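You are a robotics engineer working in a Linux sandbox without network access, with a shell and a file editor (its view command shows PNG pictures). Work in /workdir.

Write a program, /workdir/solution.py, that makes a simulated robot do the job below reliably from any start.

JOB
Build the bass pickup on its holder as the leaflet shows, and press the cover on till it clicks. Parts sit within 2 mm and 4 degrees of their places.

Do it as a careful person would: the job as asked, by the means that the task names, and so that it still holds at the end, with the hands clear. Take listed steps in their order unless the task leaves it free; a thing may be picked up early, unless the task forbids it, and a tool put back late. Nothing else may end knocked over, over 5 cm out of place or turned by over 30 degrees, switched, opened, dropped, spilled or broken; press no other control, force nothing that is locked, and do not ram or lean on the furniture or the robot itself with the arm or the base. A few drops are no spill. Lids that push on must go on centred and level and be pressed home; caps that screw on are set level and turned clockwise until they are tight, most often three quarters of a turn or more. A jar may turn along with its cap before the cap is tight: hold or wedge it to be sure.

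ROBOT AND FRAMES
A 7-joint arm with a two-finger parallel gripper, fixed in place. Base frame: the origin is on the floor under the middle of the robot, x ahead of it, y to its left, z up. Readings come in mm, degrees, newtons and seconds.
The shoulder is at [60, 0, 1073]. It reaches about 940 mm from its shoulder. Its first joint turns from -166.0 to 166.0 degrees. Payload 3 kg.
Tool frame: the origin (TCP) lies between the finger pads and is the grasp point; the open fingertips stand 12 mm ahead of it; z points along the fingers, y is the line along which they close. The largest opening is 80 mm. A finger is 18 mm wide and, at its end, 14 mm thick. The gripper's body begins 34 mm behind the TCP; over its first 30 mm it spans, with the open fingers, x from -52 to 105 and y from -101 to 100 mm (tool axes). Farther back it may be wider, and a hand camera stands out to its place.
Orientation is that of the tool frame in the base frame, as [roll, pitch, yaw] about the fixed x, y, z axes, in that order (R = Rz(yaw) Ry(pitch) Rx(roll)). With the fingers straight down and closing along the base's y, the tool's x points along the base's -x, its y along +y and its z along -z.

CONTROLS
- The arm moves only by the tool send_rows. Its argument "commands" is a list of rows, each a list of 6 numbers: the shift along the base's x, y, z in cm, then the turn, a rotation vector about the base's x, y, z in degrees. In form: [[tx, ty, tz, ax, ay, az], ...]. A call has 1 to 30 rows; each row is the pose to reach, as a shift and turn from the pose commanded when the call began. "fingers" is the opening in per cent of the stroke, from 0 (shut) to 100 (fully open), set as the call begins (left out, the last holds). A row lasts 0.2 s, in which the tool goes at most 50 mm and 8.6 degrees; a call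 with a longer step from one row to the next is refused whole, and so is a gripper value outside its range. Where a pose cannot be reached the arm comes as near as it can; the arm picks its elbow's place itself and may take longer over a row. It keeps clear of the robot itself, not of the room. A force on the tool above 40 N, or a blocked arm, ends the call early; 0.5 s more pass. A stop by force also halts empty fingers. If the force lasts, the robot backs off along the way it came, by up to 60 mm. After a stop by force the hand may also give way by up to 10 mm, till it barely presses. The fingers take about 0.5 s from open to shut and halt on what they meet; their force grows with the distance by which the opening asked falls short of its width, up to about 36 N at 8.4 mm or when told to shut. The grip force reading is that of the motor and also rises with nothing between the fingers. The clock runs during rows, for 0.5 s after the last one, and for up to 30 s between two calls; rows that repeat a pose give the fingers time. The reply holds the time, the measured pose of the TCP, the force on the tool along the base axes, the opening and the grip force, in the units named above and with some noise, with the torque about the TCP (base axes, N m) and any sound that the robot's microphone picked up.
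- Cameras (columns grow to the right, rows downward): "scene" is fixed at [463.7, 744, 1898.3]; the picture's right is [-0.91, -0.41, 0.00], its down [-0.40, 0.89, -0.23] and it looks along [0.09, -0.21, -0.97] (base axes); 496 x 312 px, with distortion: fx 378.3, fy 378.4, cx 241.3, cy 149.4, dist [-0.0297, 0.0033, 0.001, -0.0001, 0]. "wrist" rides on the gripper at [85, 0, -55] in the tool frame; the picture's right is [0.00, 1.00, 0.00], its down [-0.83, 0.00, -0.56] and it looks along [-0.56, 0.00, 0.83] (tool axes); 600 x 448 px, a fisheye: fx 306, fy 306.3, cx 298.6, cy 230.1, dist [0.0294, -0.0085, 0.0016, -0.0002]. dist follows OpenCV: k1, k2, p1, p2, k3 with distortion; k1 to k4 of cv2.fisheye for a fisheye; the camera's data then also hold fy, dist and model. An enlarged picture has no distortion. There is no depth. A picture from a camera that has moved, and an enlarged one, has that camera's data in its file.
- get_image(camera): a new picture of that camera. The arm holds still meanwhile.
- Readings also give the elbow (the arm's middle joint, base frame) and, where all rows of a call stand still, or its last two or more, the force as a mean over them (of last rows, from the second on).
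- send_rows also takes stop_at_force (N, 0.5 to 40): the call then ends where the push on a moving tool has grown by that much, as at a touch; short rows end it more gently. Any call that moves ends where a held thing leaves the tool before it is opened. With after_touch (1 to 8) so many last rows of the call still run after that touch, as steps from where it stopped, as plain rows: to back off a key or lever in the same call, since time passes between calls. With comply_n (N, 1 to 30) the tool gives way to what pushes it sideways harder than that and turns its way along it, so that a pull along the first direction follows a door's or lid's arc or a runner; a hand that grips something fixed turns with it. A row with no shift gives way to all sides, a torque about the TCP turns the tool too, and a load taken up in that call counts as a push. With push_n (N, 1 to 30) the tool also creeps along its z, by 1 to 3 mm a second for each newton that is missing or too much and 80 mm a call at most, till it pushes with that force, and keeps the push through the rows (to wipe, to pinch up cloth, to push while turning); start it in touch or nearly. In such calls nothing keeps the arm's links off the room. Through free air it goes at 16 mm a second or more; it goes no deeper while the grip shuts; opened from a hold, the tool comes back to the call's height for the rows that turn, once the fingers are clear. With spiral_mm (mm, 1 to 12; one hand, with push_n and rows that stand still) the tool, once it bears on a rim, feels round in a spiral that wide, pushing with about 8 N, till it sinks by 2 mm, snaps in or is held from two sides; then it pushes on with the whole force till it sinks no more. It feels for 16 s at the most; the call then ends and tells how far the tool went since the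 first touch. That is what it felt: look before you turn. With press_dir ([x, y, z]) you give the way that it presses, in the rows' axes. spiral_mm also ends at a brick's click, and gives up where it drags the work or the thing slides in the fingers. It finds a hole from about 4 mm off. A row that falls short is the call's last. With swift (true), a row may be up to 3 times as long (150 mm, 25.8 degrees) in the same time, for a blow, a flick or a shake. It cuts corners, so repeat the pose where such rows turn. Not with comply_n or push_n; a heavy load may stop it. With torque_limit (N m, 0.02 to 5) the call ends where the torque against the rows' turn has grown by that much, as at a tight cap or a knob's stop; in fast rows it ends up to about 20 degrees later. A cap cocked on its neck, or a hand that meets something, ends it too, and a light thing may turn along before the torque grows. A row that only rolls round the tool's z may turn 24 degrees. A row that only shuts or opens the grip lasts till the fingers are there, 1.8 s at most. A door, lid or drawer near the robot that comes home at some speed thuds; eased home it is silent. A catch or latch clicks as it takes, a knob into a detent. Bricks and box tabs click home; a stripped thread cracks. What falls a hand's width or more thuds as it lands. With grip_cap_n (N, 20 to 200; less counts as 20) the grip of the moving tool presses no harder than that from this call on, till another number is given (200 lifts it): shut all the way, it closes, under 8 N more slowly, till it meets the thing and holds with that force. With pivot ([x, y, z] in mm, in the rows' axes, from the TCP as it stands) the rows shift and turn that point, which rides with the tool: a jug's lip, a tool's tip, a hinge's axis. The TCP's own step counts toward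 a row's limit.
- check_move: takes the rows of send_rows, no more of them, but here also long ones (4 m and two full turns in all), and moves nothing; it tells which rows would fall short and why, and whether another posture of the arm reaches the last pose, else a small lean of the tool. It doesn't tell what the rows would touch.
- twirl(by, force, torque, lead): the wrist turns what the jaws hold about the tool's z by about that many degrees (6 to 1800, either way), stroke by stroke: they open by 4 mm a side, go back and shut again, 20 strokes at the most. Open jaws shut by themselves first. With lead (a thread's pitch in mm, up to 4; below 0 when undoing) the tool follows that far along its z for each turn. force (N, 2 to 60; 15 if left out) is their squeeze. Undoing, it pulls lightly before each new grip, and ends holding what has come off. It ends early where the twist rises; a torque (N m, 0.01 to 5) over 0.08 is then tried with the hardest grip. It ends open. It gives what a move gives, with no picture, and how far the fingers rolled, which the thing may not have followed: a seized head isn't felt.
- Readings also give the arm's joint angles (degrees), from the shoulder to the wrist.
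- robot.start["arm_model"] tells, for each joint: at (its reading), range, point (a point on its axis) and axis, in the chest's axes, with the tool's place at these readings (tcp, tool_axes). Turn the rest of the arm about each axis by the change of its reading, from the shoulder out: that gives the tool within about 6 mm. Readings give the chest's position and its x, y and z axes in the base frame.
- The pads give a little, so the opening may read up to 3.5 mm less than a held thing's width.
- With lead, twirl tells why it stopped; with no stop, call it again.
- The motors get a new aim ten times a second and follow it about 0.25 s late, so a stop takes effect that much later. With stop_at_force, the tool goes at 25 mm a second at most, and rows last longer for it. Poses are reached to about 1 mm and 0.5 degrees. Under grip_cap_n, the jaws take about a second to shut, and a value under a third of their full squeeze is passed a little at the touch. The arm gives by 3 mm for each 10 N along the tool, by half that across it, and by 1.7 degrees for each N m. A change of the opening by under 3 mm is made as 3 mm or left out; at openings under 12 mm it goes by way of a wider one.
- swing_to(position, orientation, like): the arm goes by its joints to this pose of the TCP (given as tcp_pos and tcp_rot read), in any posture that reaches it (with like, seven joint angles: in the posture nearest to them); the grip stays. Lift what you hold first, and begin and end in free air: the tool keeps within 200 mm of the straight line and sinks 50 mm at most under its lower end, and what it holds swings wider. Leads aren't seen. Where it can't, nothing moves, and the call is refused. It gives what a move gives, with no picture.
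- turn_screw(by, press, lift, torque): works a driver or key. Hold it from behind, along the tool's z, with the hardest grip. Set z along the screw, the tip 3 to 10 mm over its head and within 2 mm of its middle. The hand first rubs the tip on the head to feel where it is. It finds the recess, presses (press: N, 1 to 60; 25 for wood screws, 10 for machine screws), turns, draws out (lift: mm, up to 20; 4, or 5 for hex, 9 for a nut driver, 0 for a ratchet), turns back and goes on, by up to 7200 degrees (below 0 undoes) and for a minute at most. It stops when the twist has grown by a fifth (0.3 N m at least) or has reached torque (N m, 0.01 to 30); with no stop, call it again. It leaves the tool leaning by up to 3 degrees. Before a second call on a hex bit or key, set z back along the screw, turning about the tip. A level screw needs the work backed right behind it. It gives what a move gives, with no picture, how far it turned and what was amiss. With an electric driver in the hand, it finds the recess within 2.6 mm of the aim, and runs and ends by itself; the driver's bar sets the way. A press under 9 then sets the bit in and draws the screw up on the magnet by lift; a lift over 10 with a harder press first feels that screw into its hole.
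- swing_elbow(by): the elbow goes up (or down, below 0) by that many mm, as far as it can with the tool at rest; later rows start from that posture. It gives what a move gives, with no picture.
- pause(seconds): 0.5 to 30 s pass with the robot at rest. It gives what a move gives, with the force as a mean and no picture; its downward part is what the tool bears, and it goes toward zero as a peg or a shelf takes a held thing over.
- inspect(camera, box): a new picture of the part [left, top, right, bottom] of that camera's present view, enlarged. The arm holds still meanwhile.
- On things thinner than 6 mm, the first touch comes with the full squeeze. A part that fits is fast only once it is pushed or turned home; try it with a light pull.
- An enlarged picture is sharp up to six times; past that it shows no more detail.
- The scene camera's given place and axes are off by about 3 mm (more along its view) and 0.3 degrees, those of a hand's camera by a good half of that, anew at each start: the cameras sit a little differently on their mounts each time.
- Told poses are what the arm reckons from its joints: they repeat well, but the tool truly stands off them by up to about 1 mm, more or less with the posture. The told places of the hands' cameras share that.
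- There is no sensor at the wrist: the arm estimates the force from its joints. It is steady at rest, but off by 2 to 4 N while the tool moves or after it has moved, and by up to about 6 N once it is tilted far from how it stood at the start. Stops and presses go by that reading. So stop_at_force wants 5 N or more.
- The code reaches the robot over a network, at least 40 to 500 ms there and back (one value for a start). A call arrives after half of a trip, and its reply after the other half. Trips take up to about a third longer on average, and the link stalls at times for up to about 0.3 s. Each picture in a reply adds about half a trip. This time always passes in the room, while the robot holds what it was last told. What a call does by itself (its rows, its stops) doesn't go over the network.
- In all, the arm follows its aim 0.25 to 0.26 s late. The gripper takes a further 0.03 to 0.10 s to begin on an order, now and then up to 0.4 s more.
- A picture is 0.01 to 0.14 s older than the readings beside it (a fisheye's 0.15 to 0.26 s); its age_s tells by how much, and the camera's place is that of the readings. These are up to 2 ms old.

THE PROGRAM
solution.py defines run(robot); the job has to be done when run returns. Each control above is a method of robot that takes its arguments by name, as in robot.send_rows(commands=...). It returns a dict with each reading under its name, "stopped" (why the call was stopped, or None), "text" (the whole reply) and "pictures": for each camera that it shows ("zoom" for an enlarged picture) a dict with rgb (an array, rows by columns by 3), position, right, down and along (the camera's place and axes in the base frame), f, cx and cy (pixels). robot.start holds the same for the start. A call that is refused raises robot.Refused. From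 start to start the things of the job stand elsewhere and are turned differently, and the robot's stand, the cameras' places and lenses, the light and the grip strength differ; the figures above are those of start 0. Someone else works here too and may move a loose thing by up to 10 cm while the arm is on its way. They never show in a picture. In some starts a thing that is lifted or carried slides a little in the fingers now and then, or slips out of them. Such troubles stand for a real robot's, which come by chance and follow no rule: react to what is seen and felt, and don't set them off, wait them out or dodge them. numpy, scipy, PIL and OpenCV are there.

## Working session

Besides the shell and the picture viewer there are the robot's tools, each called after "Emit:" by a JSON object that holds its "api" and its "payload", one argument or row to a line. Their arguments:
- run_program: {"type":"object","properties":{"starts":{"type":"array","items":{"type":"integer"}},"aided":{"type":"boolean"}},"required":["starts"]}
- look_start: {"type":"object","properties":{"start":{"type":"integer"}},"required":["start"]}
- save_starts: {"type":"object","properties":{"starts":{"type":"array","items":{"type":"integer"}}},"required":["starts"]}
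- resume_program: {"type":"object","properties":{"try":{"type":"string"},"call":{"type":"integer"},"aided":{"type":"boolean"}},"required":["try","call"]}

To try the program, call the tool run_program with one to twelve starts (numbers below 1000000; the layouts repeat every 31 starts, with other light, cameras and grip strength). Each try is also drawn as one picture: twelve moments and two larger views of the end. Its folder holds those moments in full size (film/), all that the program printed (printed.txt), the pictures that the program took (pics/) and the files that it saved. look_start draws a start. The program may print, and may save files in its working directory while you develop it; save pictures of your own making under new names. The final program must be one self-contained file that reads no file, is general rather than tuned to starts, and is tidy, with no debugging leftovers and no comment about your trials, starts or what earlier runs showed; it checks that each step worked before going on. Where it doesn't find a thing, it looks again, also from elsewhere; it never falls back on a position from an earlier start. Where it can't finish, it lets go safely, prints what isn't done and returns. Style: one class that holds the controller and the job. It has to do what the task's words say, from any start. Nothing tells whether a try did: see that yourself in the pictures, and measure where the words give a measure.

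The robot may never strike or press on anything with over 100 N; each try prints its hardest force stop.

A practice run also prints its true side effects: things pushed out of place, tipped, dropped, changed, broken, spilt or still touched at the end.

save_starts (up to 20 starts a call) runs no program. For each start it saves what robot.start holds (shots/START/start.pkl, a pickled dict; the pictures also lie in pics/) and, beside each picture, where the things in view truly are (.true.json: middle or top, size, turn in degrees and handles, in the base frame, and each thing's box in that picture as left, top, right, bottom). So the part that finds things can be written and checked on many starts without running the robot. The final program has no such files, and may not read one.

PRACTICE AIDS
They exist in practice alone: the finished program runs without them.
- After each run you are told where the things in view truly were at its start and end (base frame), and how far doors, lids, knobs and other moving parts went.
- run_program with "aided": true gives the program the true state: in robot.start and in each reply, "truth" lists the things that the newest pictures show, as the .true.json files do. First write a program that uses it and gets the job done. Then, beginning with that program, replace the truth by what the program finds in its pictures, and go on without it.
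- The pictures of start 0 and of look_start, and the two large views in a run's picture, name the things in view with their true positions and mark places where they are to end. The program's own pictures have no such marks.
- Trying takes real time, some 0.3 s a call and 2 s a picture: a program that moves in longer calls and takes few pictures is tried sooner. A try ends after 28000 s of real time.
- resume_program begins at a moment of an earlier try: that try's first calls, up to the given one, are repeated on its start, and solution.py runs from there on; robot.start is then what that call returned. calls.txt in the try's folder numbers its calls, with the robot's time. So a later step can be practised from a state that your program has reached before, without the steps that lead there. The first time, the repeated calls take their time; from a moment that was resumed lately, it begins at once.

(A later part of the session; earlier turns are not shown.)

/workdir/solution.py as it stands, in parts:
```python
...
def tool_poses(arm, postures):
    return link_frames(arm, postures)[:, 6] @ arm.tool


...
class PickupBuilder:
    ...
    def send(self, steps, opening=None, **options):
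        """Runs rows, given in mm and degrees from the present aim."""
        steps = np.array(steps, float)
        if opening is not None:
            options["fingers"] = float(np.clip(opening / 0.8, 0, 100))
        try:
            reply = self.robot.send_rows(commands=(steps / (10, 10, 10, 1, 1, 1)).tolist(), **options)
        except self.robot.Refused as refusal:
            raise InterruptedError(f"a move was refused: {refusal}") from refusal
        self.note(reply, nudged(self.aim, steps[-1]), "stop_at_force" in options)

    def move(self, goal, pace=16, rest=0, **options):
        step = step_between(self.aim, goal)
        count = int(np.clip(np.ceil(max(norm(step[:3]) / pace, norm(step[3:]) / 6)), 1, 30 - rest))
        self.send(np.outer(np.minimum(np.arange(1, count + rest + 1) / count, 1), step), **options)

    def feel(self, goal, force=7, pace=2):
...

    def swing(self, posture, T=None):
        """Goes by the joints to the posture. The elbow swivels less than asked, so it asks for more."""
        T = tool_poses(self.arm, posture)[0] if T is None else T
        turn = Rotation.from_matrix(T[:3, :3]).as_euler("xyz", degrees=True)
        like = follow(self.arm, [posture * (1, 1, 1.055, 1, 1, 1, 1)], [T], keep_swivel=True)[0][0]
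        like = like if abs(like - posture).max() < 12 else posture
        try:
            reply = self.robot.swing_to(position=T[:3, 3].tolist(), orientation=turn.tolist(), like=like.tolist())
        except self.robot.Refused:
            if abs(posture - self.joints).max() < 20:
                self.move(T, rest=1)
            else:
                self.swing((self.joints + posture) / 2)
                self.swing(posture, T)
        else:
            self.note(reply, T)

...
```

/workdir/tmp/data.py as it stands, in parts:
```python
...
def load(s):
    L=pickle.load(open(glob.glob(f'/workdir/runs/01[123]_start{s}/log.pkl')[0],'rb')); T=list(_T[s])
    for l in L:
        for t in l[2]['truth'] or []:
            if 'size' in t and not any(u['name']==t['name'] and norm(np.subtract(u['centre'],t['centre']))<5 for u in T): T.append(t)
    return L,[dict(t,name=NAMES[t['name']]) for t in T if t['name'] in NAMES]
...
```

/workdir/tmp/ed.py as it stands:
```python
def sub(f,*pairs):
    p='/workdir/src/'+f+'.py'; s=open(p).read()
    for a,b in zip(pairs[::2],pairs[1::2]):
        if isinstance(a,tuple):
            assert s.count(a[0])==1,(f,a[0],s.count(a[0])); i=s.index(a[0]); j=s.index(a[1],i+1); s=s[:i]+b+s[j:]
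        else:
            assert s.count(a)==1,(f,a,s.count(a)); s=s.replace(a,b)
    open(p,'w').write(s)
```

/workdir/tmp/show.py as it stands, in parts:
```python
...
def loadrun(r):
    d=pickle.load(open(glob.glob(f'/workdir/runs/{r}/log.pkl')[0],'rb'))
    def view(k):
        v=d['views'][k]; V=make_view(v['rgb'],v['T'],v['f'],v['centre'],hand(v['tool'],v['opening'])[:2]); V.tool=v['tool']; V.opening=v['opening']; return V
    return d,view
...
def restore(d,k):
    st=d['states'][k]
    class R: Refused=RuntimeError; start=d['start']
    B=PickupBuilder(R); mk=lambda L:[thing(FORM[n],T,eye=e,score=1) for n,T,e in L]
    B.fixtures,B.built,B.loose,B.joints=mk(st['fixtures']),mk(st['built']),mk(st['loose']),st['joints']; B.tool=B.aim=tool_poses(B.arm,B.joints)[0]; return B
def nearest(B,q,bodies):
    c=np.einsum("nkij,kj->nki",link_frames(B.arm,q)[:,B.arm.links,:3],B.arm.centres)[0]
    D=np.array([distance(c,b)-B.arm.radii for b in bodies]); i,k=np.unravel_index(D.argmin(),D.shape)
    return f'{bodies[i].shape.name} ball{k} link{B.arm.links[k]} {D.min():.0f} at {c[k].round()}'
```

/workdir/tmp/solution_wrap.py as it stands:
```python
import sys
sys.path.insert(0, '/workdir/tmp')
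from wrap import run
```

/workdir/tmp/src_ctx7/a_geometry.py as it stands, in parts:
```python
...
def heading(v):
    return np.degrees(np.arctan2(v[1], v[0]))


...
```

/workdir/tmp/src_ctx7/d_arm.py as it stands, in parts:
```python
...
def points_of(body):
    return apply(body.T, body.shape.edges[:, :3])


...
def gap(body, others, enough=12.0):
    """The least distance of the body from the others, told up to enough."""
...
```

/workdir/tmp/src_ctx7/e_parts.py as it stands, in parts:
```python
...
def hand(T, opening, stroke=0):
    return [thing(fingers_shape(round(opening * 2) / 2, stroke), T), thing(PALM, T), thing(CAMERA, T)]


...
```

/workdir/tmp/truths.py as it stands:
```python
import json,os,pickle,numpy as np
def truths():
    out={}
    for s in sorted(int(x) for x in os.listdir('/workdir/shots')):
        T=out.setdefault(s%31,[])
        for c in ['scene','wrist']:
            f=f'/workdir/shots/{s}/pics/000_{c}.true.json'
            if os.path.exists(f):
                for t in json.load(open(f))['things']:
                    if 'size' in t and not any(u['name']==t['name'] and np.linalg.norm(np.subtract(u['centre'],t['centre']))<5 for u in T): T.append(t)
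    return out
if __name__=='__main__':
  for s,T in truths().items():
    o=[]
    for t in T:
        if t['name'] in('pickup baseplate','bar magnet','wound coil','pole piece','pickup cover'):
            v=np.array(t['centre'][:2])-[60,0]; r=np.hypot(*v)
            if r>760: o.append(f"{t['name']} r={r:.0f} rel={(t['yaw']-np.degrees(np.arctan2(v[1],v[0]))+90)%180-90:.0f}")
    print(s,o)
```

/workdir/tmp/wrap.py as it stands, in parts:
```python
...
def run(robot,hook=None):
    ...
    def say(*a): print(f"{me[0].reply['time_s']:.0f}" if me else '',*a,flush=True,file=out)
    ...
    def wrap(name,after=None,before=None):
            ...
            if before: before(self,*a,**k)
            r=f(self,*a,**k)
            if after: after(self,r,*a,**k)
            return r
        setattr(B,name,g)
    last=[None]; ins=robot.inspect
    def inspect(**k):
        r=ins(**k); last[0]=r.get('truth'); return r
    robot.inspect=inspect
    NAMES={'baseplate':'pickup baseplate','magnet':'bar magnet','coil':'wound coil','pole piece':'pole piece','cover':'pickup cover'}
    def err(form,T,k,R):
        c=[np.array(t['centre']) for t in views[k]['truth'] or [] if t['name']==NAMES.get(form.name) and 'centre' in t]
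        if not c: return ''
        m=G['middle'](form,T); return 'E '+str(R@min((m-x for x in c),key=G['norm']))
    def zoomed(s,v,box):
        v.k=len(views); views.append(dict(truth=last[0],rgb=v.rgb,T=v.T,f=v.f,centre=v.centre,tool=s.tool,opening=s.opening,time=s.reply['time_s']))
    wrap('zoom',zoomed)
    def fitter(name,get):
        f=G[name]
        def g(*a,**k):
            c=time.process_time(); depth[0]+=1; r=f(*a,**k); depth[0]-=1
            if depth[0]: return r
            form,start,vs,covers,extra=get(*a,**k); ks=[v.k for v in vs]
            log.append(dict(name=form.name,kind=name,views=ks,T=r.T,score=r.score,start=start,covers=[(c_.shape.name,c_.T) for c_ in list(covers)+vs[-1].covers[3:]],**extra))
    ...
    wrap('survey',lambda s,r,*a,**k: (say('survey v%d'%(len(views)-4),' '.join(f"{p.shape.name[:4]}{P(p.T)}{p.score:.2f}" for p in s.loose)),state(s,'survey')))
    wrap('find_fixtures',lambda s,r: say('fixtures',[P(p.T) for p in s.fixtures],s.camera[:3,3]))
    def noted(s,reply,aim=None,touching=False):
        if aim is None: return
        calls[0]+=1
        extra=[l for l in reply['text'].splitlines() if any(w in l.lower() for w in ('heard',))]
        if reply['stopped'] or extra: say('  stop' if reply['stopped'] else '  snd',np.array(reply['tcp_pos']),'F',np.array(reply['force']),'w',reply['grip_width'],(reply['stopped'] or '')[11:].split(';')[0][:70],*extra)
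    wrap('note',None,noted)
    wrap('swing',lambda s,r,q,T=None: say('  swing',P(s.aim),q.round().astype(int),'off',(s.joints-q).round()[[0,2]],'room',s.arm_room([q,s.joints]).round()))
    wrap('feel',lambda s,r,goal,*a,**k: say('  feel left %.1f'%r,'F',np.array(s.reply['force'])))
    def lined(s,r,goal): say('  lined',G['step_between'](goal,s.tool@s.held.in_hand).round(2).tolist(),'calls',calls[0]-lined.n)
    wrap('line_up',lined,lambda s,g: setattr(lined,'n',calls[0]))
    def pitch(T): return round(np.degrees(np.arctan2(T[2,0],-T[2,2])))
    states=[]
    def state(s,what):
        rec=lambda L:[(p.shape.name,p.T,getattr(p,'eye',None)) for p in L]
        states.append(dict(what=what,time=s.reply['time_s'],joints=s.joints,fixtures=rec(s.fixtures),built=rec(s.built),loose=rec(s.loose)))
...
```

View /workdir/runs/030_start194/film.png

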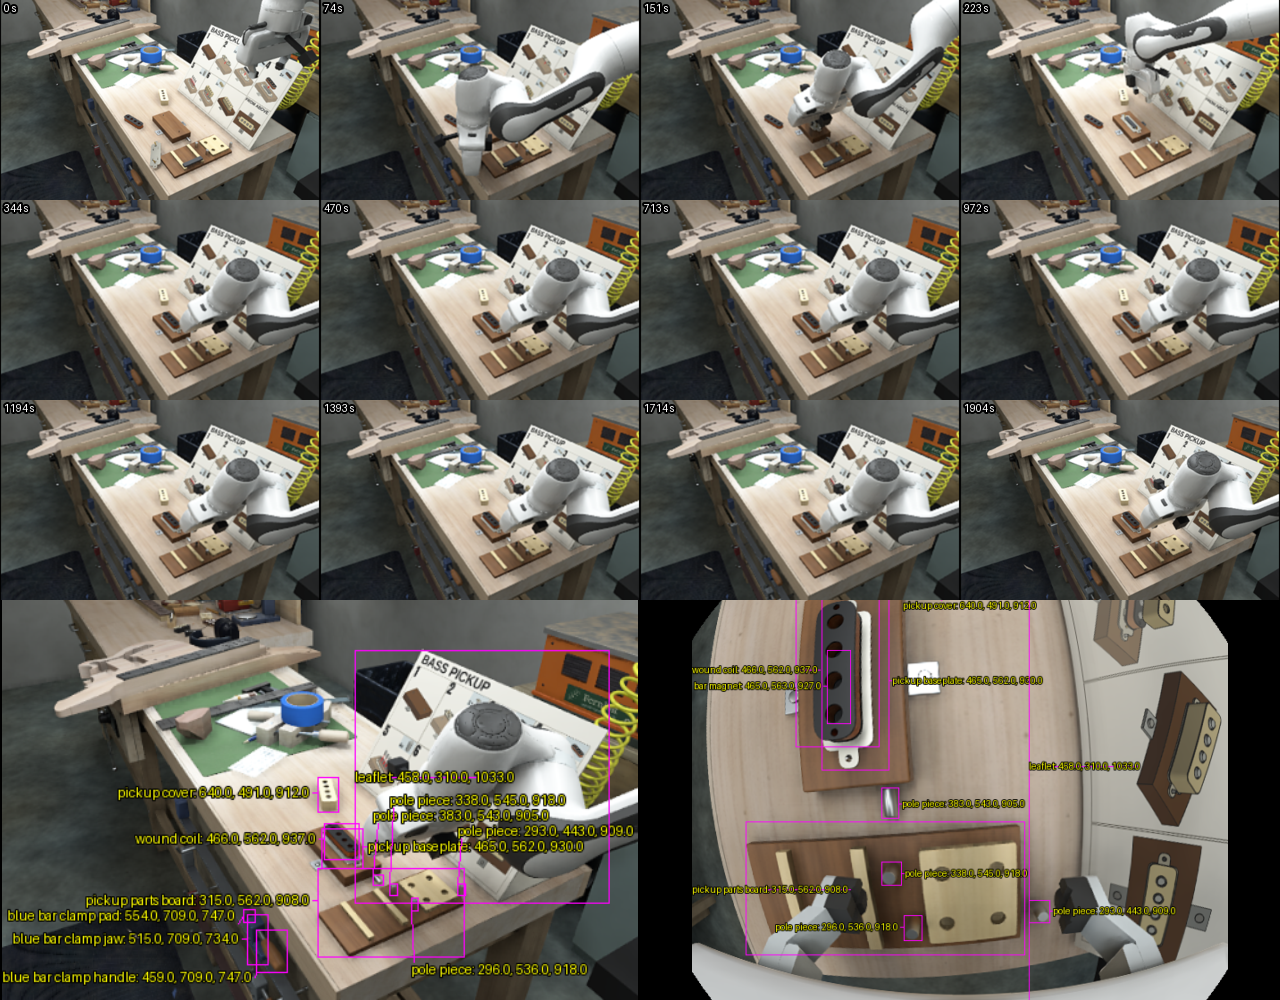

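```bash
cd /workdir/tmp && python - <<'E'
from ed import sub
sub('f_job',
'''    def swing(self, posture, T=None):
        """Goes by the joints to the posture. The elbow swivels less than asked, so it asks for more."""
        T = tool_poses(self.arm, posture)[0] if T is None else T
''','''    def swing(self, posture, T=None, splits=3):
        """Goes by the joints to the posture. The elbow swivels less than asked, so it asks for more."""
        T = tool_poses(self.arm, posture)[0] if T is None else T
''',
'''        except self.robot.Refused:
            if abs(posture - self.joints).max() < 20:
                self.move(T, rest=1)
            else:
                self.swing((self.joints + posture) / 2)
                self.swing(posture, T)
''','''        except self.robot.Refused as refusal:
            if abs(posture - self.joints).max() < 20:
                self.move(T, rest=1)
            elif splits:
                self.swing((self.joints + posture) / 2, splits=splits - 1)
                self.swing(posture, T, splits - 1)
            else:
                raise InterruptedError(f"a swing was refused: {refusal}") from refusal
''')
s=open('wrap.py').read()
s=s.replace("wrap('swing',lambda s,r,q,T=None:","wrap('swing',lambda s,r,q,T=None,*a,**k:")
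s=s.replace("    robot.inspect=inspect\n","""    robot.inspect=inspect
    sw=robot.swing_to
    def swing_to(**k):
        try: return sw(**k)
        except robot.Refused as e:
            say('  REFUSED',np.array(k['position']),np.array(k['orientation']),'like',np.array(k['like']),'from',me[0].joints,str(e)[:260]); raise
    robot.swing_to=swing_to
""")
open('wrap.py','w').write(s)
E
cp solution_wrap.py ../solution.py
```

```text
(no output)
```

Emit:
{"api": "run_program", "payload": {
  "starts": [194,186,205],
  "aided": true
}}

```text
start 194: the program ran to its end; ended at 672 s after 337 calls; force stops 0; side effects: none; picture: runs/031_start194/film.png
truly, at the start (base frame, mm): pickup baseplate middle [377.0, 672.0, 913.0], turned -30.0 degrees; bar magnet middle [284.0, 597.0, 920.0], turned -90.0 degrees; wound coil middle [556.0, 663.0, 907.0], turned 18.0 degrees; pole piece middle [296.0, 536.0, 918.0], turned 114.0 degrees; pole piece middle [293.0, 443.0, 909.0], turned -145.0 degrees; pole piece middle [383.0, 543.0, 905.0], turned 91.0 degrees; pole piece middle [338.0, 545.0, 918.0], turned 16.0 degrees; pickup cover middle [640.0, 491.0, 912.0], turned -23.0 degrees; leaflet middle [458.0, 310.0, 1033.0], turned 180.0 degrees; pickup parts board middle [315.0, 562.0, 908.0], turned 180.0 degrees
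truly, at the end (base frame, mm): pickup baseplate middle [465.0, 562.0, 930.0], turned 180.0 degrees; wound coil middle [465.0, 563.0, 937.0], turned 0.0 degrees; pole piece middle [455.0, 563.0, 940.0], turned 82.0 degrees; pole piece middle [475.0, 563.0, 940.0], turned -40.0 degrees; pole piece middle [494.0, 563.0, 940.0], turned -164.0 degrees; pole piece middle [437.0, 563.0, 940.0], turned -14.0 degrees; pickup cover middle [465.0, 562.0, 936.0], turned 0.0 degrees; pickup parts board middle [315.0, 562.0, 908.0], turned 180.0 degrees; leaflet middle [453.0, 308.0, 1033.0], turned 178.0 degrees; blue bar clamp handle middle [459.0, 709.0, 747.0], turned to -0.0 degrees (shut 0.0, open 360.0); blue bar clamp pad middle [554.0, 709.0, 747.0], slid to -0.0 (shut 0.0, open 25.0); blue bar clamp jaw middle [515.0, 709.0, 734.0], slid to 0.0 (shut 0.0, open 420.0); fret spacing card middle [849.0, 551.0, 902.0], turned 118.0 degrees; blue bar clamp middle [640.0, 709.0, 734.0], turned 180.0 degrees; grey bar clamp handle middle [439.0, 719.0, 608.0], turned to 0.0 degrees (shut 0.0, open 360.0); grey bar clamp pad middle [535.0, 719.0, 608.0], slid to 0.0 (shut 0.0, open 25.0)
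truly, parts that move: blue bar clamp handle turns from 0 (shut) to 360 (open) degrees: -0 at the start, -0 to -0 on the way, -0 at the end; blue bar clamp jaw slides from 0 (shut) to 420 (open) mm: 0 at the start, 0 to 0 on the way, 0 at the end; blue bar clamp pad slides from 0 (shut) to 25 (open) mm: -0 at the start, -0 to -0 on the way, -0 at the end; grey bar clamp handle turns from 0 (shut) to 360 (open) degrees: 0 at the start, 0 to 0 on the way, 0 at the end; grey bar clamp pad slides from 0 (shut) to 25 (open) mm: 0 at the start, 0 to 0 on the way, 0 at the end; grey bar clamp jaw slides from 0 (shut) to 420 (open) mm: 0 at the start, 0 to 0 on the way, 0 at the end; outer handscrew handle turns from 0 (shut) to 360 (open) degrees: -0 at the start, -0 to -0 on the way, -0 at the end; handscrew jaw turns from -12 (shut) to 38 (open) degrees: -0 at the start, -0 to -0 on the way, -0 at the end
75 put_down baseplate
279 Trying again: a swing was refused: it found no way there; nothing moved.
513 put_down pole piece
668 The pickup is built, and its cover has clicked home.
671 built 8 real 897s cpu 234s views 67

start 186: the program ran to its end; ended at 893 s after 440 calls; force stops 0; side effects: none; picture: runs/031_start186/film.png
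truly, at the start (base frame, mm): pickup baseplate middle [411.0, 430.0, 925.0], turned -70.0 degrees; bar magnet middle [650.0, 438.0, 903.0], turned -113.0 degrees; wound coil middle [713.0, 399.0, 907.0], turned -5.0 degrees; pole piece middle [546.0, 416.0, 909.0], turned 153.0 degrees; pole piece middle [566.0, 560.0, 915.0], turned -12.0 degrees; pole piece middle [479.0, 411.0, 909.0], turned 117.0 degrees; pole piece middle [470.0, 560.0, 909.0], turned -60.0 degrees; pickup cover middle [720.0, 517.0, 912.0], turned 18.0 degrees; leaflet middle [555.0, 258.0, 1033.0], turned 180.0 degrees; pickup parts board middle [415.0, 512.0, 908.0], turned 180.0 degrees
truly, at the end (base frame, mm): pickup baseplate middle [565.0, 512.0, 930.0], turned 0.0 degrees; wound coil middle [565.0, 512.0, 937.0], turned 0.0 degrees; pickup cover middle [720.0, 517.0, 912.0], turned 18.0 degrees; fret spacing card middle [948.0, 501.0, 902.0], turned 118.0 degrees; blue bar clamp pad middle [654.0, 659.0, 747.0], slid to -0.0 (shut 0.0, open 25.0); outer handscrew handle middle [945.0, 323.0, 926.0], turned to -0.0 degrees (shut 0.0, open 360.0); blue bar clamp jaw middle [615.0, 660.0, 734.0], slid to 0.0 (shut 0.0, open 420.0); blue bar clamp middle [740.0, 660.0, 734.0], turned -180.0 degrees; blue bar clamp handle middle [558.0, 659.0, 747.0], turned to -0.0 degrees (shut 0.0, open 360.0); leaflet middle [555.0, 258.0, 1033.0], turned 180.0 degrees; pickup parts board middle [415.0, 512.0, 908.0], turned 180.0 degrees; blue masking tape roll middle [1022.0, 349.0, 971.0], turned -180.0 degrees; blue pencil middle [1057.0, 454.0, 906.0], turned 108.0 degrees; handscrew jaw middle [1026.0, 331.0, 925.0], turned to -0.0 degrees (shut -12.0, open 38.0); wooden handscrew clamp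 middle [1064.0, 367.0, 925.0], turned 117.0 degrees; inner handscrew handle middle [1107.0, 405.0, 927.0], turned to -0.0 degrees (shut 0.0, open 360.0)
truly, parts that move: blue bar clamp handle turns from 0 (shut) to 360 (open) degrees: -0 at the start, -0 to -0 on the way, -0 at the end; blue bar clamp jaw slides from 0 (shut) to 420 (open) mm: 0 at the start, 0 to 0 on the way, 0 at the end; blue bar clamp pad slides from 0 (shut) to 25 (open) mm: -0 at the start, -0 to -0 on the way, -0 at the end; grey bar clamp handle turns from 0 (shut) to 360 (open) degrees: 0 at the start, 0 to 0 on the way, 0 at the end; grey bar clamp jaw slides from 0 (shut) to 420 (open) mm: 0 at the start, 0 to 0 on the way, 0 at the end; outer handscrew handle turns from 0 (shut) to 360 (open) degrees: -0 at the start, -0 to -0 on the way, -0 at the end; handscrew jaw turns from -12 (shut) to 38 (open) degrees: -0 at the start, -0 to -0 on the way, -0 at the end; inner handscrew handle turns from 0 (shut) to 360 (open) degrees: -0 at the start, -0 to -0 on the way, -0 at the end
145 drag [-48.5  35.3   0. ] p 15 r-20 room 44
432 Trying again: the pole piece is not where it was.
467 Trying again: the pole piece cannot be reached.
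506 Trying again: the pole piece is not where it was.
543 Trying again: the pole piece is not where it was.
578 Trying again: the pole piece is not where it was.
620 Trying again: the pole piece is not where it was.
652 Trying again: the pole piece is not where it was.
688 Trying again: the pole piece is not where it was.
717 Trying again: the pole piece is not where it was.
754 Trying again: the pole piece is not where it was.
787 Trying again: the pole piece is not where it was.
814 Trying again: the pole piece is not where it was.
850 Trying again: the pole piece cannot be reached.
884 Trying again: the pole piece is not where it was.
884 Giving up: the pole piece is not where it was. Not done: seat the pole piece, seat the cover, press the cover 
893 built 6 real 1232s cpu 378s views 129

start 205: the program ran to its end; ended at 784 s after 380 calls; force stops 0; side effects: none; picture: runs/031_start205/film.png
truly, at the start (base frame, mm): pickup baseplate middle [303.0, 621.0, 925.0], turned -91.0 degrees; bar magnet middle [523.0, 696.0, 903.0], turned 95.0 degrees; wound coil middle [616.0, 669.0, 907.0], turned 87.0 degrees; pole piece middle [560.0, 486.0, 909.0], turned -178.0 degrees; pole piece middle [329.0, 716.0, 909.0], turned -143.0 degrees; pole piece middle [453.0, 564.0, 909.0], turned -146.0 degrees; pickup cover middle [527.0, 595.0, 912.0], turned 101.0 degrees; pickup parts board middle [284.0, 587.0, 908.0], turned 179.0 degrees; leaflet middle [398.0, 357.0, 1033.0], turned -179.0 degrees
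truly, at the end (base frame, mm): pickup baseplate middle [416.0, 612.0, 930.0], turned 180.0 degrees; wound coil middle [416.0, 612.0, 937.0], turned -180.0 degrees; pole piece middle [388.0, 612.0, 940.0], turned -118.0 degrees; pole piece middle [425.0, 612.0, 940.0], turned -160.0 degrees; pole piece middle [444.0, 612.0, 940.0], turned -47.0 degrees; pole piece middle [407.0, 612.0, 940.0], turned 124.0 degrees; pickup cover middle [416.0, 612.0, 936.0], turned -180.0 degrees; pickup parts board middle [284.0, 587.0, 908.0], turned 179.0 degrees; leaflet middle [414.0, 358.0, 1033.0], turned -178.0 degrees; blue bar clamp handle middle [409.0, 759.0, 747.0], turned to -0.0 degrees (shut 0.0, open 360.0); blue bar clamp pad middle [505.0, 759.0, 747.0], slid to -0.0 (shut 0.0, open 25.0); blue bar clamp jaw middle [465.0, 759.0, 734.0], slid to 0.0 (shut 0.0, open 420.0); fret spacing card middle [799.0, 601.0, 902.0], turned 118.0 degrees; blue bar clamp middle [590.0, 759.0, 734.0], turned 180.0 degrees; grey bar clamp handle middle [389.0, 769.0, 608.0], turned to 0.0 degrees (shut 0.0, open 360.0); grey bar clamp pad middle [485.0, 769.0, 608.0], slid to 0.0 (shut 0.0, open 25.0)
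truly, parts that move: blue bar clamp handle turns from 0 (shut) to 360 (open) degrees: -0 at the start, -0 to -0 on the way, -0 at the end; blue bar clamp jaw slides from 0 (shut) to 420 (open) mm: 0 at the start, 0 to 0 on the way, 0 at the end; blue bar clamp pad slides from 0 (shut) to 25 (open) mm: -0 at the start, -0 to -0 on the way, -0 at the end; grey bar clamp handle turns from 0 (shut) to 360 (open) degrees: 0 at the start, 0 to 0 on the way, 0 at the end; grey bar clamp pad slides from 0 (shut) to 25 (open) mm: 0 at the start, 0 to 0 on the way, 0 at the end; grey bar clamp jaw slides from 0 (shut) to 420 (open) mm: 0 at the start, 0 to 0 on the way, 0 at the end; outer handscrew handle turns from 0 (shut) to 360 (open) degrees: -0 at the start, -0 to -0 on the way, -0 at the end; handscrew jaw turns from -12 (shut) to 38 (open) degrees: -0 at the start, -0 to -0 on the way, -0 at the end
138 drag [-88.   18.7   0. ] p 35 r20 room 40
280 drag [-72.8 -52.9   0. ] p 45 r8 room 14
781 The pickup is built, and its cover has clicked home.
784 built 8 real 1040s cpu 265s views 72
```

```bash
cd /workdir/runs && grep -v "swing\|feel\|sent" 031_start186/log.txt | awk '$1>395' | cut -c1-200 | head -70
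```

```text
399  fit#37 rest pole v[44, 45] 0.80 [478.0 411.6 899.4 h-29.8 t0.0] d [-0.3 -0.2 -1.  -0.  -0.1  0. ] E [-1.1 -0.  -0.1]
404 TOOK pole piece w 8.0
407  fit#38 held pole v[46] 0.88 [574.7 484.5 964.1 h-0.1 t0.2] d [ 0.  0.  0. -0. -0.  0.] E [-1.3  0.5 -0.4]
407  fit#39 _fit coil v[46] 0.70 [564.6 512.5 930.5 h-0.2 t0.2] d [-0.2 -0.1 -0.  -0.  -0.  -0.2] E [-0.4  0.6  0.2]
411  fit#40 held pole v[47] 0.86 [574.3 512.3 948.8 h-0.1 t0.2] d [ 0. -0.  0. -0. -0.  0.] E [-0.7  0.3 -0.7]
411  fit#41 _fit coil v[46, 47] 0.60 [564.6 512.6 930.4 h-0.2 t0.2] d [-0.  0. -0. -0. -0. -0.] E [-0.4  0.6  0.2]
415   lined [0.08, -0.23, -0.24, -0.03, 0.01, 0.09] calls 2
422  fit#42 rest pole v[48] 0.81 [574.2 512.1 930.0 h-0.2 t0.0] d [ 0.1 -0.5 -0.4  0.1 -0.1  0. ] E [-0.8  0.1 -0.4]
422 SITS pole piece True
422 -- advance 6
422 plan st16 pole piece ('[440.1 516.2 932.3 h-0.3 t132.0]', 'w', 9.5, 'p', 48, 1.5, 19.5)
432  fit#43 rest pole v[49, 50] 0.33 [439.6 517.4 912.7 h0.4 t90.0] d [ 0.1  1.2 -9.   0.  -0.   0.3] E [-87.9   5.  -27.3]
432 !! Trying again: the pole piece is not where it was.
451 survey v51 cove[720.1 516.9 900.0 h18.6 t0.0]0.32 pole[724.9 519.8 922.0 h0.0 t0.0]0.04
451 -- advance 6
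451 plan st18 pole piece ('[723.3 519.4 947.5 h15.1 t152.0]', 'w', 9.5, 'p', 28, 1.6, 19.5)
467  fit#44 rest pole v[55, 56] 0.61 [733.3 505.9 921.6 h-106.2 t104.8] d [  4.6 -15.6  -0.4 -67.8  99.   79.8] E [150.7 -37.7 -20.8]
467 plan st19 pole piece None
467 !! Trying again: the pole piece cannot be reached.
490 survey v57 cove[568.9 512.9 900.0 h-0.4 t0.0]0.23 pole[751.1 536.5 904.7 h-168.4 t90.0]0.08
490 -- advance 6
490 plan st21 pole piece ('[759.2 538.2 915.6 h12.3 t144.0]', 'w', 9.5, 'p', 36, 2.5, 19.5)
506  fit#45 rest pole v[61, 62] 0.27 [760.0 524.8 904.7 h107.9 t90.0] d [  4.3 -13.9  -0.1   0.   -0.   96.1] E [178.4 -42.  -35.3]
506 !! Trying again: the pole piece is not where it was.
530 survey v63 cove[720.1 516.0 900.0 h18.6 t0.0]0.20 pole[378.1 513.8 921.7 h178.1 t90.0]0.08
530 -- advance 6
530 plan st23 pole piece ('[396.5 513.8 932.3 h-180.0 t132.0]', 'w', 9.5, 'p', 48, 2.0, 19.5)
543  fit#46 rest pole v[67, 68] 0.30 [375.2 517.8 913.7 h0.9 t90.0] d [ 2.9 -4.  -8.  -0.   0.   0.1] E [152.3  -6.1 -26.3]
543 !! Trying again: the pole piece is not where it was.
563 survey v69 cove[563.0 508.2 900.0 h-0.3 t0.0]0.21 pole[676.8 507.3 904.7 h23.7 t90.0]0.07
563 -- advance 6
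563 plan st25 pole piece ('[685.5 511.1 915.5 h23.6 t152.0]', 'w', 9.5, 'p', 28, 1.3, 19.5)
578  fit#47 rest pole v[73, 74] 0.43 [693.9 515.1 926.6 h-0.4 t10.6] d [ 18.8   0.2  21.8 -19.6 -78.1 -16.7] E [111.9 -45.1  -4.1]
578 !! Trying again: the pole piece is not where it was.
602 survey v75 cove[564.4 514.7 900.0 h-0.1 t0.1]0.21 pole[754.5 518.4 904.7 h-155.3 t90.0]0.08
602 -- advance 6
602 plan st27 pole piece ('[756.0 519.1 915.5 h23.9 t137.0]', 'w', 9.5, 'p', 43, 3.8, 19.5)
620  fit#48 rest pole v[79, 80] 0.31 [763.0 517.3 909.4 h-71.4 t90.0] d [ 5.8 -6.3  4.7 -0.   0.  84.5] E [ 151.1 -107.7  -30.6]
620 !! Trying again: the pole piece is not where it was.
637 survey v81 cove[564.1 513.0 900.0 h-0.1 t0.0]0.26 pole[754.6 514.7 904.7 h-156.6 t90.0]0.05
637 -- advance 6
637 plan st29 pole piece ('[756.1 515.4 915.5 h24.0 t137.0]', 'w', 9.5, 'p', 43, 3.4, 19.5)
652  fit#49 rest pole v[85, 86] 0.30 [763.3 516.5 917.5 h107.0 t90.0] d [ 7.8 -4.3 12.8  0.  -0.  84.3] E [ 150.6 -108.9  -22.5]
652 !! Trying again: the pole piece is not where it was.
675 survey v87 cove[569.2 513.0 900.0 h-0.2 t0.0]0.23 pole[693.7 489.2 904.7 h-72.0 t90.0]0.08
675 -- advance 6
675 plan st31 pole piece ('[692.7 492.2 915.4 h-71.8 t153.0]', 'w', 9.5, 'p', -27, 5.2, 19.5)
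688  fit#50 rest pole v[91, 92] 0.12 [685.7 490.4 923.7 h-71.1 t90.0] d [-0.3  8.1 18.9  0.  -0.   0.2] E [   6.6 -108.2  -16.3]
688 !! Trying again: the pole piece is not where it was.
705 survey v93 cove[720.1 516.5 900.0 h18.6 t0.1]0.22 pole[361.7 661.4 900.0 h-0.0 t0.0]0.05
705 -- advance 6
705 plan st33 pole piece ('[362.5 660.0 925.5 h120.1 t152.0]', 'w', 9.5, 'p', 28, 0.9, 19.5)
717  fit#51 rest pole v[97, 98] 0.39 [349.8 676.6 920.8 h145.5 t90.0] d [ 19.1   2.6  20.8  77.9 -45.1   0. ] E [204.5 120.3   5.8]
717 !! Trying again: the pole piece is not where it was.
738 survey v99 cove[563.0 508.4 900.0 h-0.2 t0.0]0.22 pole[895.9 525.9 904.7 h119.4 t90.0]0.05
738 -- advance 6
738 plan st35 pole piece None
754  fit#52 rest pole v[103, 104] 0.42 [896.8 523.7 905.6 h118.6 t90.0] d [-2.4 -0.4  0.9  0.  -0.  -0.6] E [ -36.8 -315.7  -34.4]
754 !! Trying again: the pole piece is not where it was.
769 survey v105 cove[564.2 514.8 900.0 h-0.0 t0.1]0.22 pole[685.3 504.1 904.7 h108.4 t90.0]0.05
769 -- advance 6
769 plan st37 pole piece ('[684.4 506.7 915.6 h-72.0 t148.0]', 'w', 9.5, 'p', -32, 4.7, 19.5)
787  fit#53 rest pole v[109, 110] 0.13 [682.4 499.2 904.6 h-71.9 t90.0] d [-2.9 -4.9 -0.1 -0.  -0.   0.5] E [104.4  -3.7 -35.4]
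787 !! Trying again: the pole piece is not where it was.
804 survey v111 cove[564.1 513.1 900.0 h-0.2 t0.0]0.26 pole[711.1 496.1 904.7 h-72.1 t90.0]0.06
804 -- advance 6
804 plan st39 pole piece None
814  fit#54 rest pole v[115, 116] 0.12 [705.7 497.4 920.7 h109.2 t90.0] d [-3.3  4.5 16.   0.  -0.   0.7] E [ 94.3 -86.2 -19.3]
814 !! Trying again: the pole piece is not where it was.
835 survey v117 cove[569.3 512.8 900.0 h-0.3 t0.0]0.23 pole[377.9 574.9 921.7 h-179.5 t90.0]0.06
```

```bash
cd /workdir/runs && grep -n "REFUSED" -B3 -A3 031_start194/log.txt | cut -c1-260 | head -40; grep -c REFUSED 0[23]*/log.txt | grep -v ":0"
```

```text
80-267 SITS coil True
81-267 -- advance 3
82-267 plan st9 pole piece ('[337.3 546.4 934.5 h-0.0 t152.0]', 'w', 9.5, 'p', 28, 1.0, 19.5)
83:267   REFUSED [337.3 520.4 989.5] [-180.  -28.   -0.] like [ 145.    61.9  -87.   121.8   50.3   49.2 -144.3] from [ 117.8   75.   -88.2   96.7   67.6   68.  -156.8] it found no way there; nothing moved
84:267   REFUSED [401.3 546.2 997.2] [-179.2  -24.6   -1.4] like [ 131.2   77.4  -92.4  108.5   67.4   65.6 -153.8] from [ 117.8   75.   -88.2   96.7   67.6   68.  -156.8] it found no way there; nothing moved
85-275   swing [401.3 546.2 997.2 h-1.4 t155.4] [ 131   68  -88  109   59   59 -151] off [-6. 16.] room [50. 50.]
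86:275   REFUSED [337.3 520.4 989.5] [-180.  -28.   -0.] like [ 145.    61.9  -87.   121.8   50.3   49.2 -144.3] from [ 125.7   40.4  -71.2  112.7   24.6   41.8 -131.8] it found no way there; nothing moved
87:275   REFUSED [370.6 528.1 978.6] [178.1 -25.5  -0.6] like [ 136.8   60.5  -83.5  116.1   48.5   51.2 -144.4] from [ 125.7   40.4  -71.2  112.7   24.6   41.8 -131.8] it found no way there; nothing moved
88-277   swing [370.6 528.1 978.6 h-0.6 t154.5] [ 135   51  -79  117   37   46 -138] off [-3.  6.] room [50. 50.]
89:277   REFUSED [337.3 520.4 989.5] [-180.  -28.   -0.] like [ 145.    61.9  -87.   121.8   50.3   49.2 -144.3] from [ 132.2   40.5  -73.6  118.5   22.4   40.8 -128.6] it found no way there; nothing moved
90:277   REFUSED [357.9 517.4 975.1] [177.2 -26.2  -0.8] like [ 138.6   51.2  -80.3  120.2   36.3   45.  -136.5] from [ 132.2   40.5  -73.6  118.5   22.4   40.8 -128.6] it found no way there; nothing moved
91-279   swing [357.9 517.4 975.1 h-0.8 t153.6] [ 139   51  -80  120   36   45 -136] off [-3.  5.] room [50. 50.]
92:279   REFUSED [337.3 520.4 989.5] [-180.  -28.   -0.] like [ 145.    61.9  -87.   121.8   50.3   49.2 -144.3] from [ 135.9   40.5  -75.5  121.6   21.6   39.9 -126.9] it found no way there; nothing moved
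93-279 !! Trying again: a swing was refused: it found no way there; nothing moved.
94-287   swing [512.5 501.6 1267.4 h105.0 t160.0] [ 88  31 -68  68  48  93 104] off [ 0. -2.] room [50. 50.]
95-293 survey v29 cove[640.4 492.4 900.0 h157.4 t0.0]0.33 pole[338.7 546.6 909.0 h-0.0 t0.0]0.40 pole[296.6 537.5 909.0 h0.0 t0.0]0.34 pole[293.9 444.9 900.0 h0.0 t0.0]0.29 pole[373.2 542.5 904.7 h180.0 t90.0]0.12
031_start194/log.txt:7
```

```bash
cd /workdir/tmp && grep survey ../runs/031_start186/log.txt | head -4 | cut -c1-400; cat data.py | head -60; python show.py 031_start186 3 0.7 v51 v53 v57 v59 v65 v71
```

```text
24 survey v3 cove[719.5 517.0 900.0 h18.6 t0.0]0.33 pole[546.0 415.5 900.0 h0.0 t0.0]0.37 pole[470.0 559.3 900.0 h-0.0 t0.0]0.36 pole[479.1 410.4 900.0 h-0.0 t0.0]0.32 pole[439.3 575.2 921.7 h-179.5 t90.0]0.14 coil[713.4 398.5 900.0 h175.1 t0.0]0.31 magn[650.1 438.0 900.0 h66.9 t0.0]0.39 base[411.7 429.9 917.0 h108.5 t0.0]0.19
197 survey v21 cove[719.5 516.6 900.0 h18.6 t0.0]0.32 pole[546.1 415.3 900.0 h0.0 t0.0]0.37 pole[470.2 558.9 900.0 h-0.0 t0.0]0.34 pole[479.1 410.3 900.0 h-0.0 t0.0]0.33 pole[439.5 516.2 921.7 h179.4 t90.0]0.11 coil[665.8 428.7 900.0 h169.7 t0.1]0.28
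451 survey v51 cove[720.1 516.9 900.0 h18.6 t0.0]0.32 pole[724.9 519.8 922.0 h0.0 t0.0]0.04
490 survey v57 cove[568.9 512.9 900.0 h-0.4 t0.0]0.23 pole[751.1 536.5 904.7 h-168.4 t90.0]0.08
import sys,pickle,glob,json,time,os
sys.path.insert(0,'/workdir/tmp')
for f in sorted(glob.glob('/workdir/src/[a-f]_*.py')): exec(compile(open(f).read(),f,'exec'))
from truths import truths
NAMES={'pickup baseplate':'baseplate','bar magnet':'magnet','wound coil':'coil','pole piece':'pole piece','pickup cover':'cover','leaflet':'leaflet','pickup parts board':'parts board'}
def toview(z):
    T=np.eye(4); T[:3,:3]=Rotation.from_matrix(np.array([z['right'],z['down'],z['along']]).T).as_matrix(); T[:3,3]=z['position']
    return make_view(z['rgb'],T,z['f'],(z['cx'],z['cy']))
_T=truths()
def load(s):
    L=pickle.load(open(glob.glob(f'/workdir/runs/01[123]_start{s}/log.pkl')[0],'rb')); T=list(_T[s])
    for l in L:
        for t in l[2]['truth'] or []:
            if 'size' in t and not any(u['name']==t['name'] and norm(np.subtract(u['centre'],t['centre']))<5 for u in T): T.append(t)
    return L,[dict(t,name=NAMES[t['name']]) for t in T if t['name'] in NAMES]
def draw(v,items,sc=1,im=None,col=(255,0,255),covers=()):
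    if im is None: im=cv2.resize(np.clip(v.rgb,0,255).astype('u1')[:,:,::-1],None,fx=sc,fy=sc,interpolation=cv2.INTER_CUBIC if sc>1 else cv2.INTER_AREA)
    for m,T in items:
        P,D,_=outline(m,T,v,covers); uv=(project(v,P)+.5)*sc-.5
        for u in uv: cv2.circle(im,(int(u[0]*16),int(u[1]*16)),11,col,-1,cv2.LINE_AA,4)
    return im
def montage(ims,nc,out='/workdir/tmp/a.png'):
    H=max(i.shape[0] for i in ims);W=max(i.shape[1] for i in ims)
    ims=[cv2.copyMakeBorder(i,0,H-i.shape[0],0,W-i.shape[1],0) for i in ims]
    while len(ims)%nc: ims.append(ims[0]*0)
    cv2.imwrite(out,np.vstack([np.hstack(ims[i:i+nc]) for i in range(0,len(ims),nc)]))
```

View /workdir/tmp/a.png

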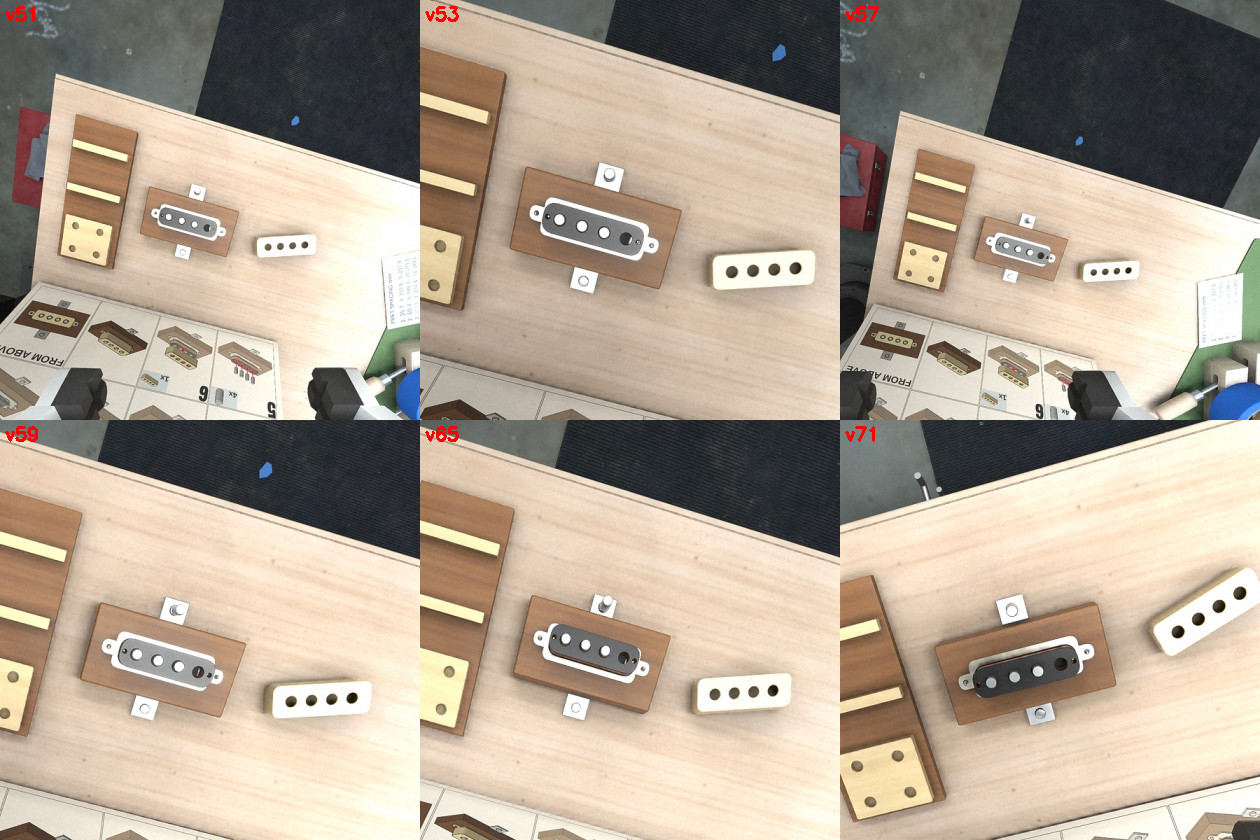

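```bash
cd /workdir/tmp && cat > t14.py <<'E'
# when did the leaflet move?
from show import *
for r in sys.argv[1:]:
  for p in sorted(glob.glob(f'/workdir/runs/{r}/log.pkl')):
    d=pickle.load(open(p,'rb')); last=None; out=[]
    for k,v in enumerate(d['views']):
        for t in v['truth'] or []:
            if t['name']=='leaflet':
                c=np.array(t['centre'])
                if last is not None and norm(c-last[0])>0.6: out.append(f"t{last[1]:.0f}-{v['time']:.0f} {(c-last[0]).round(1)}")
                last=c,v['time']
    if out: print(p.split('/')[-2],out)
E
python t14.py '02[5-9]*' '031*'
```

```text
027_start3 ['t92-112 [-2. -3.  0.]', 't139-161 [ 0. -3.  0.]']
031_start194 ['t507-524 [-5. -2.  0.]']
031_start205 ['t232-247 [16.  1.  0.]']
```

```bash
cd /workdir/runs && awk '$1>=495 && $1<=526' 031_start194/log.txt | cut -c1-220; echo; awk '$1>=215 && $1<=250' 031_start205/log.txt | cut -c1-220; grep fixtures 031_start194/log.txt 031_start205/log.txt
```

```text
502   swing [376.5 543.1 955.5 h-178.8 t153.0] [ 63  18   0 117 -39  39  92] off [ 1. -1.] room [50. 50.]
506   feel left -0.3 F [0.1 0.8 0.4]
507  fit#46 rest pole v[52, 53] 0.95 [392.6 543.4 904.8 h-174.0 t90.0] d [-0.2 -0.  -0.1  0.  -0.  -0. ] E [-0.1 -0.2 -0.2]
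509   feel left -0.2 F [-0.3  0.7  0.3]
513 TOOK pole piece w 8.2
513 !! put_down pole piece
522   swing [442.3 661.8 958.5 h-0.0 t128.0] [ 68  40   0  86 -66  53 -71] off [-2.  2.] room [45. 42.]
524  fit#47 held pole v[54] 0.93 [449.3 662.2 940.5 h-0.4 t10.1] d [ 0.2 -0.  -0.3 -0.  -0.8  0. ] E [-0.   0.2 -0.2]
526    sent [  0.4  -0.1 -30. ] err [0.3 0.3 0.5] q [ 66  42   2  86 -68  52 -68] room 29 F [-0.2 -1.4  0.2]
526   stop [442.4 662.1 918.3] F [-0.2 -0.1  4. ] w 8.0 row 6: the force on the tool changed by as much as was asked

223   swing [450.0 624.5 1089.2 h-115.7 t166.0] [ 79  33 -32  77  30  69 -23] off [-1.  2.] room [50. 50.]
227   swing [436.4 713.0 956.3 h95.5 t144.0] [102  66 -68  79  98  63 102] off [-0.  1.] room [43. 42.]
230    sent [  0.   0. -22.] err [ 0.4  0.3 -0.2] q [100  67 -63  79  98  59 100] room 28 F [ 0.  -1.2  0.9]
230   feel left -0.2 F [ 0.  -1.2  0.9]
232  fit#13 rest magn v[22, 23] 0.79 [436.2 714.4 901.2 h95.6 t1.6] d [ 0.1  0.1  0.6  0.5 -1.5  0.1] E [ 0.3 -0.3  1.2]
234    sent [ 0.1 -0.3 -1.4] err [-0.1  0.6  0.9] q [100  67 -64  79 100  60  99] room 29 F [ 0.5 -1.4  2. ]
234   feel left 0.9 F [ 0.5 -1.4  2. ]
235    sent [0. 0. 0.] err [-0.1  0.5  0.6] q [100  67 -64  79 100  60  99] room 29 F [ 0.5 -1.   3.6]
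238 TOOK magnet w 11.3
242   swing [463.5 591.2 1001.2 h-145.0 t166.4] [100  41 -54  92  29  53   7] off [ 2. -3.] room [50. 50.]
246   swing [414.3 584.4 964.6 h-0.0 t144.0] [ 99  31 -40 108 -24  35 -95] off [ 3. -3.] room [50. 50.]
247  fit#14 held magn v[24] 0.94 [414.8 584.6 947.7 h-0.3 t0.3] d [-0.3  0.1 -0.9 -0.   1.  -0.1] E [0.8 0.6 0.7]
247  fit#15 _fit base v[24] 0.58 [415.9 612.3 922.2 h-0.0 t0.0] d [ 0.3 -0.1 -0.2  0.  -0.  -0. ] E [0.9 0.3 0.3]
031_start194/log.txt:14 fixtures ['[467.4 562.3 900.0 h179.9 t0.0]', '[317.8 562.5 900.0 h179.9 t0.0]', '[460.5 408.7 899.9 h179.6 t60.0]'] [ 87.   -0.8 -56.3]
031_start205/log.txt:13 fixtures ['[416.8 612.4 900.1 h0.1 t0.0]', '[285.4 586.4 900.0 h179.4 t0.0]', '[399.1 454.3 900.1 h-179.4 t60.0]'] [ 82.8  -1.3 -54.6]
```

```bash
cd /workdir/tmp && cat > t15.py <<'E'
from show import *
def go(r,k,qs,op):
    d,view=loadrun(r); B=restore(d,k); L=B.fixtures[2]
    tr=[t for v in d['views'][:4] for t in v['truth'] or [] if t['name']=='leaflet'][0]; print(r,tr['centre'],tr['size'],L.T[:3,3].round(1),points_of(L).min(0).round(),points_of(L).max(0).round())
    for a,b in zip(qs,qs[1:]):
        for s,q in zip(np.linspace(0,1,11),np.linspace(a,b,11)):
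            T=tool_poses(B.arm,q)[0]
            print(f'{s:.1f}',T[:3,3].round(),'h%.0f'%heading(T[:3,0]),[round(gap(x,[L],99)) for x in hand(T,op)],nearest(B,q,[L]))
go('031_start194',10,[[64,17,0,116,-39,40,92],[66,40,2,86,-66,53,-71]],8)
go('031_start205',8,[[100,63,-64,80,97,62,99],[102,41,-57,92,29,53,7],[102,31,-43,108,-24,35,-95]],11)
E
python t15.py
```

```text
031_start194 [458.0, 310.0, 1033.0] [420.0, 193.0, 265.0] [460.  409.2 900. ] [249. 254. 903.] [ 670.  409. 1166.]
0.0 [374. 549. 966.] h-179 [99, 75, 99] leaflet ball12 link4 82 at [ 184.  333. 1255.]
0.1 [381. 561. 964.] h-158 [99, 89, 99] leaflet ball12 link4 83 at [ 188.  343. 1249.]
0.2 [388. 573. 962.] h-138 [99, 99, 99] leaflet ball12 link4 84 at [ 191.  353. 1243.]
0.3 [395. 584. 960.] h-120 [99, 99, 99] leaflet ball11 link4 85 at [ 213.  344. 1278.]
0.4 [402. 596. 959.] h-103 [99, 99, 99] leaflet ball11 link4 86 at [ 216.  354. 1271.]
0.5 [409. 607. 957.] h-89 [99, 99, 99] leaflet ball11 link4 87 at [ 218.  364. 1265.]
0.6 [415. 618. 955.] h-75 [99, 99, 99] leaflet ball11 link4 90 at [ 221.  374. 1257.]
0.7 [422. 629. 954.] h-61 [99, 99, 99] leaflet ball3 link2 80 at [ 212.  197. 1292.]
0.8 [429. 640. 952.] h-45 [99, 99, 99] leaflet ball3 link2 67 at [ 215.  206. 1282.]
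0.9 [435. 650. 951.] h-25 [99, 99, 99] leaflet ball3 link2 54 at [ 217.  214. 1271.]
1.0 [441. 661. 950.] h1 [99, 99, 99] leaflet ball3 link2 41 at [ 219.  222. 1261.]
031_start205 [398.0, 357.0, 1033.0] [420.0, 193.0, 265.0] [399.1 455.1 900.3] [189. 299. 903.] [ 611.  456. 1166.]
0.0 [434. 711. 952.] h96 [99, 99, 99] leaflet ball3 link2 39 at [ 110.  287. 1231.]
0.1 [438. 698. 956.] h110 [99, 99, 99] leaflet ball4 link2 45 at [  91.  295. 1210.]
0.2 [442. 684. 960.] h122 [99, 99, 99] leaflet ball4 link2 50 at [  91.  291. 1220.]
0.3 [446. 670. 965.] h133 [99, 99, 99] leaflet ball4 link2 56 at [  90.  285. 1230.]
0.4 [449. 657. 971.] h144 [99, 99, 99] leaflet ball4 link2 62 at [  90.  280. 1240.]
0.5 [453. 644. 977.] h154 [99, 99, 99] leaflet ball4 link2 69 at [  90.  274. 1249.]
0.6 [457. 631. 984.] h165 [99, 99, 99] leaflet ball8 link3 74 at [  81.  340. 1240.]
0.7 [461. 619. 992.] h176 [99, 99, 99] leaflet ball10 link4 78 at [ 159.  395. 1266.]
0.8 [ 464.  608. 1000.] h-172 [99, 97, 99] leaflet ball10 link4 81 at [ 159.  388. 1276.]
0.9 [ 468.  598. 1009.] h-159 [99, 98, 99] leaflet ball10 link4 84 at [ 160.  381. 1286.]
1.0 [ 471.  588. 1018.] h-146 [99, 99, 99] leaflet ball10 link4 88 at [ 160.  374. 1295.]
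0.0 [ 471.  588. 1018.] h-146 [99, 99, 99] leaflet ball10 link4 88 at [ 160.  374. 1295.]
0.1 [ 471.  582. 1012.] h-132 [99, 99, 99] leaflet ball10 link4 86 at [ 159.  371. 1295.]
0.2 [ 469.  577. 1007.] h-118 [99, 99, 93] leaflet ball10 link4 85 at [ 159.  369. 1295.]
0.3 [ 467.  574. 1002.] h-105 [99, 99, 88] leaflet ball11 link4 83 at [ 178.  395. 1273.]
0.4 [464. 572. 997.] h-92 [99, 99, 85] leaflet ball11 link4 80 at [ 176.  393. 1271.]
0.5 [459. 571. 993.] h-79 [99, 99, 88] leaflet ball11 link4 77 at [ 173.  390. 1269.]
0.6 [454. 571. 988.] h-66 [99, 85, 98] leaflet ball11 link4 74 at [ 170.  387. 1268.]
0.7 [447. 573. 984.] h-52 [99, 74, 99] leaflet ball11 link4 71 at [ 167.  383. 1266.]
0.8 [438. 575. 980.] h-36 [99, 68, 99] leaflet ball11 link4 69 at [ 164.  380. 1265.]
0.9 [429. 578. 975.] h-19 [99, 68, 99] leaflet ball11 link4 66 at [ 161.  377. 1263.]
1.0 [417. 581. 971.] h-0 [99, 66, 99] leaflet ball11 link4 64 at [ 157.  373. 1262.]
```

```bash
cd /workdir/runs && awk '$2>=508 && $2<=525' 031_start194/calls.txt; echo; awk '$2>=232 && $2<=248' 031_start205/calls.txt; ls 031_start205/film
```

```text
251 509.4 s send_rows
252 510.5 s send_rows
253 511.6 s send_rows
254 512.9 s send_rows
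255 522.5 s swing_to
256 523.7 s pause
257 524.1 s inspect

109 234.2 s send_rows
110 235.3 s send_rows
111 236.4 s send_rows
112 237.8 s send_rows
113 242.5 s swing_to
114 246.2 s swing_to
115 247.4 s pause
116 247.6 s inspect
00_0s.png
01_36s.png
02_73s.png
03_95s.png
04_120s.png
05_177s.png
06_249s.png
07_332s.png
08_422s.png
09_534s.png
10_666s.png
11_784s.png
```

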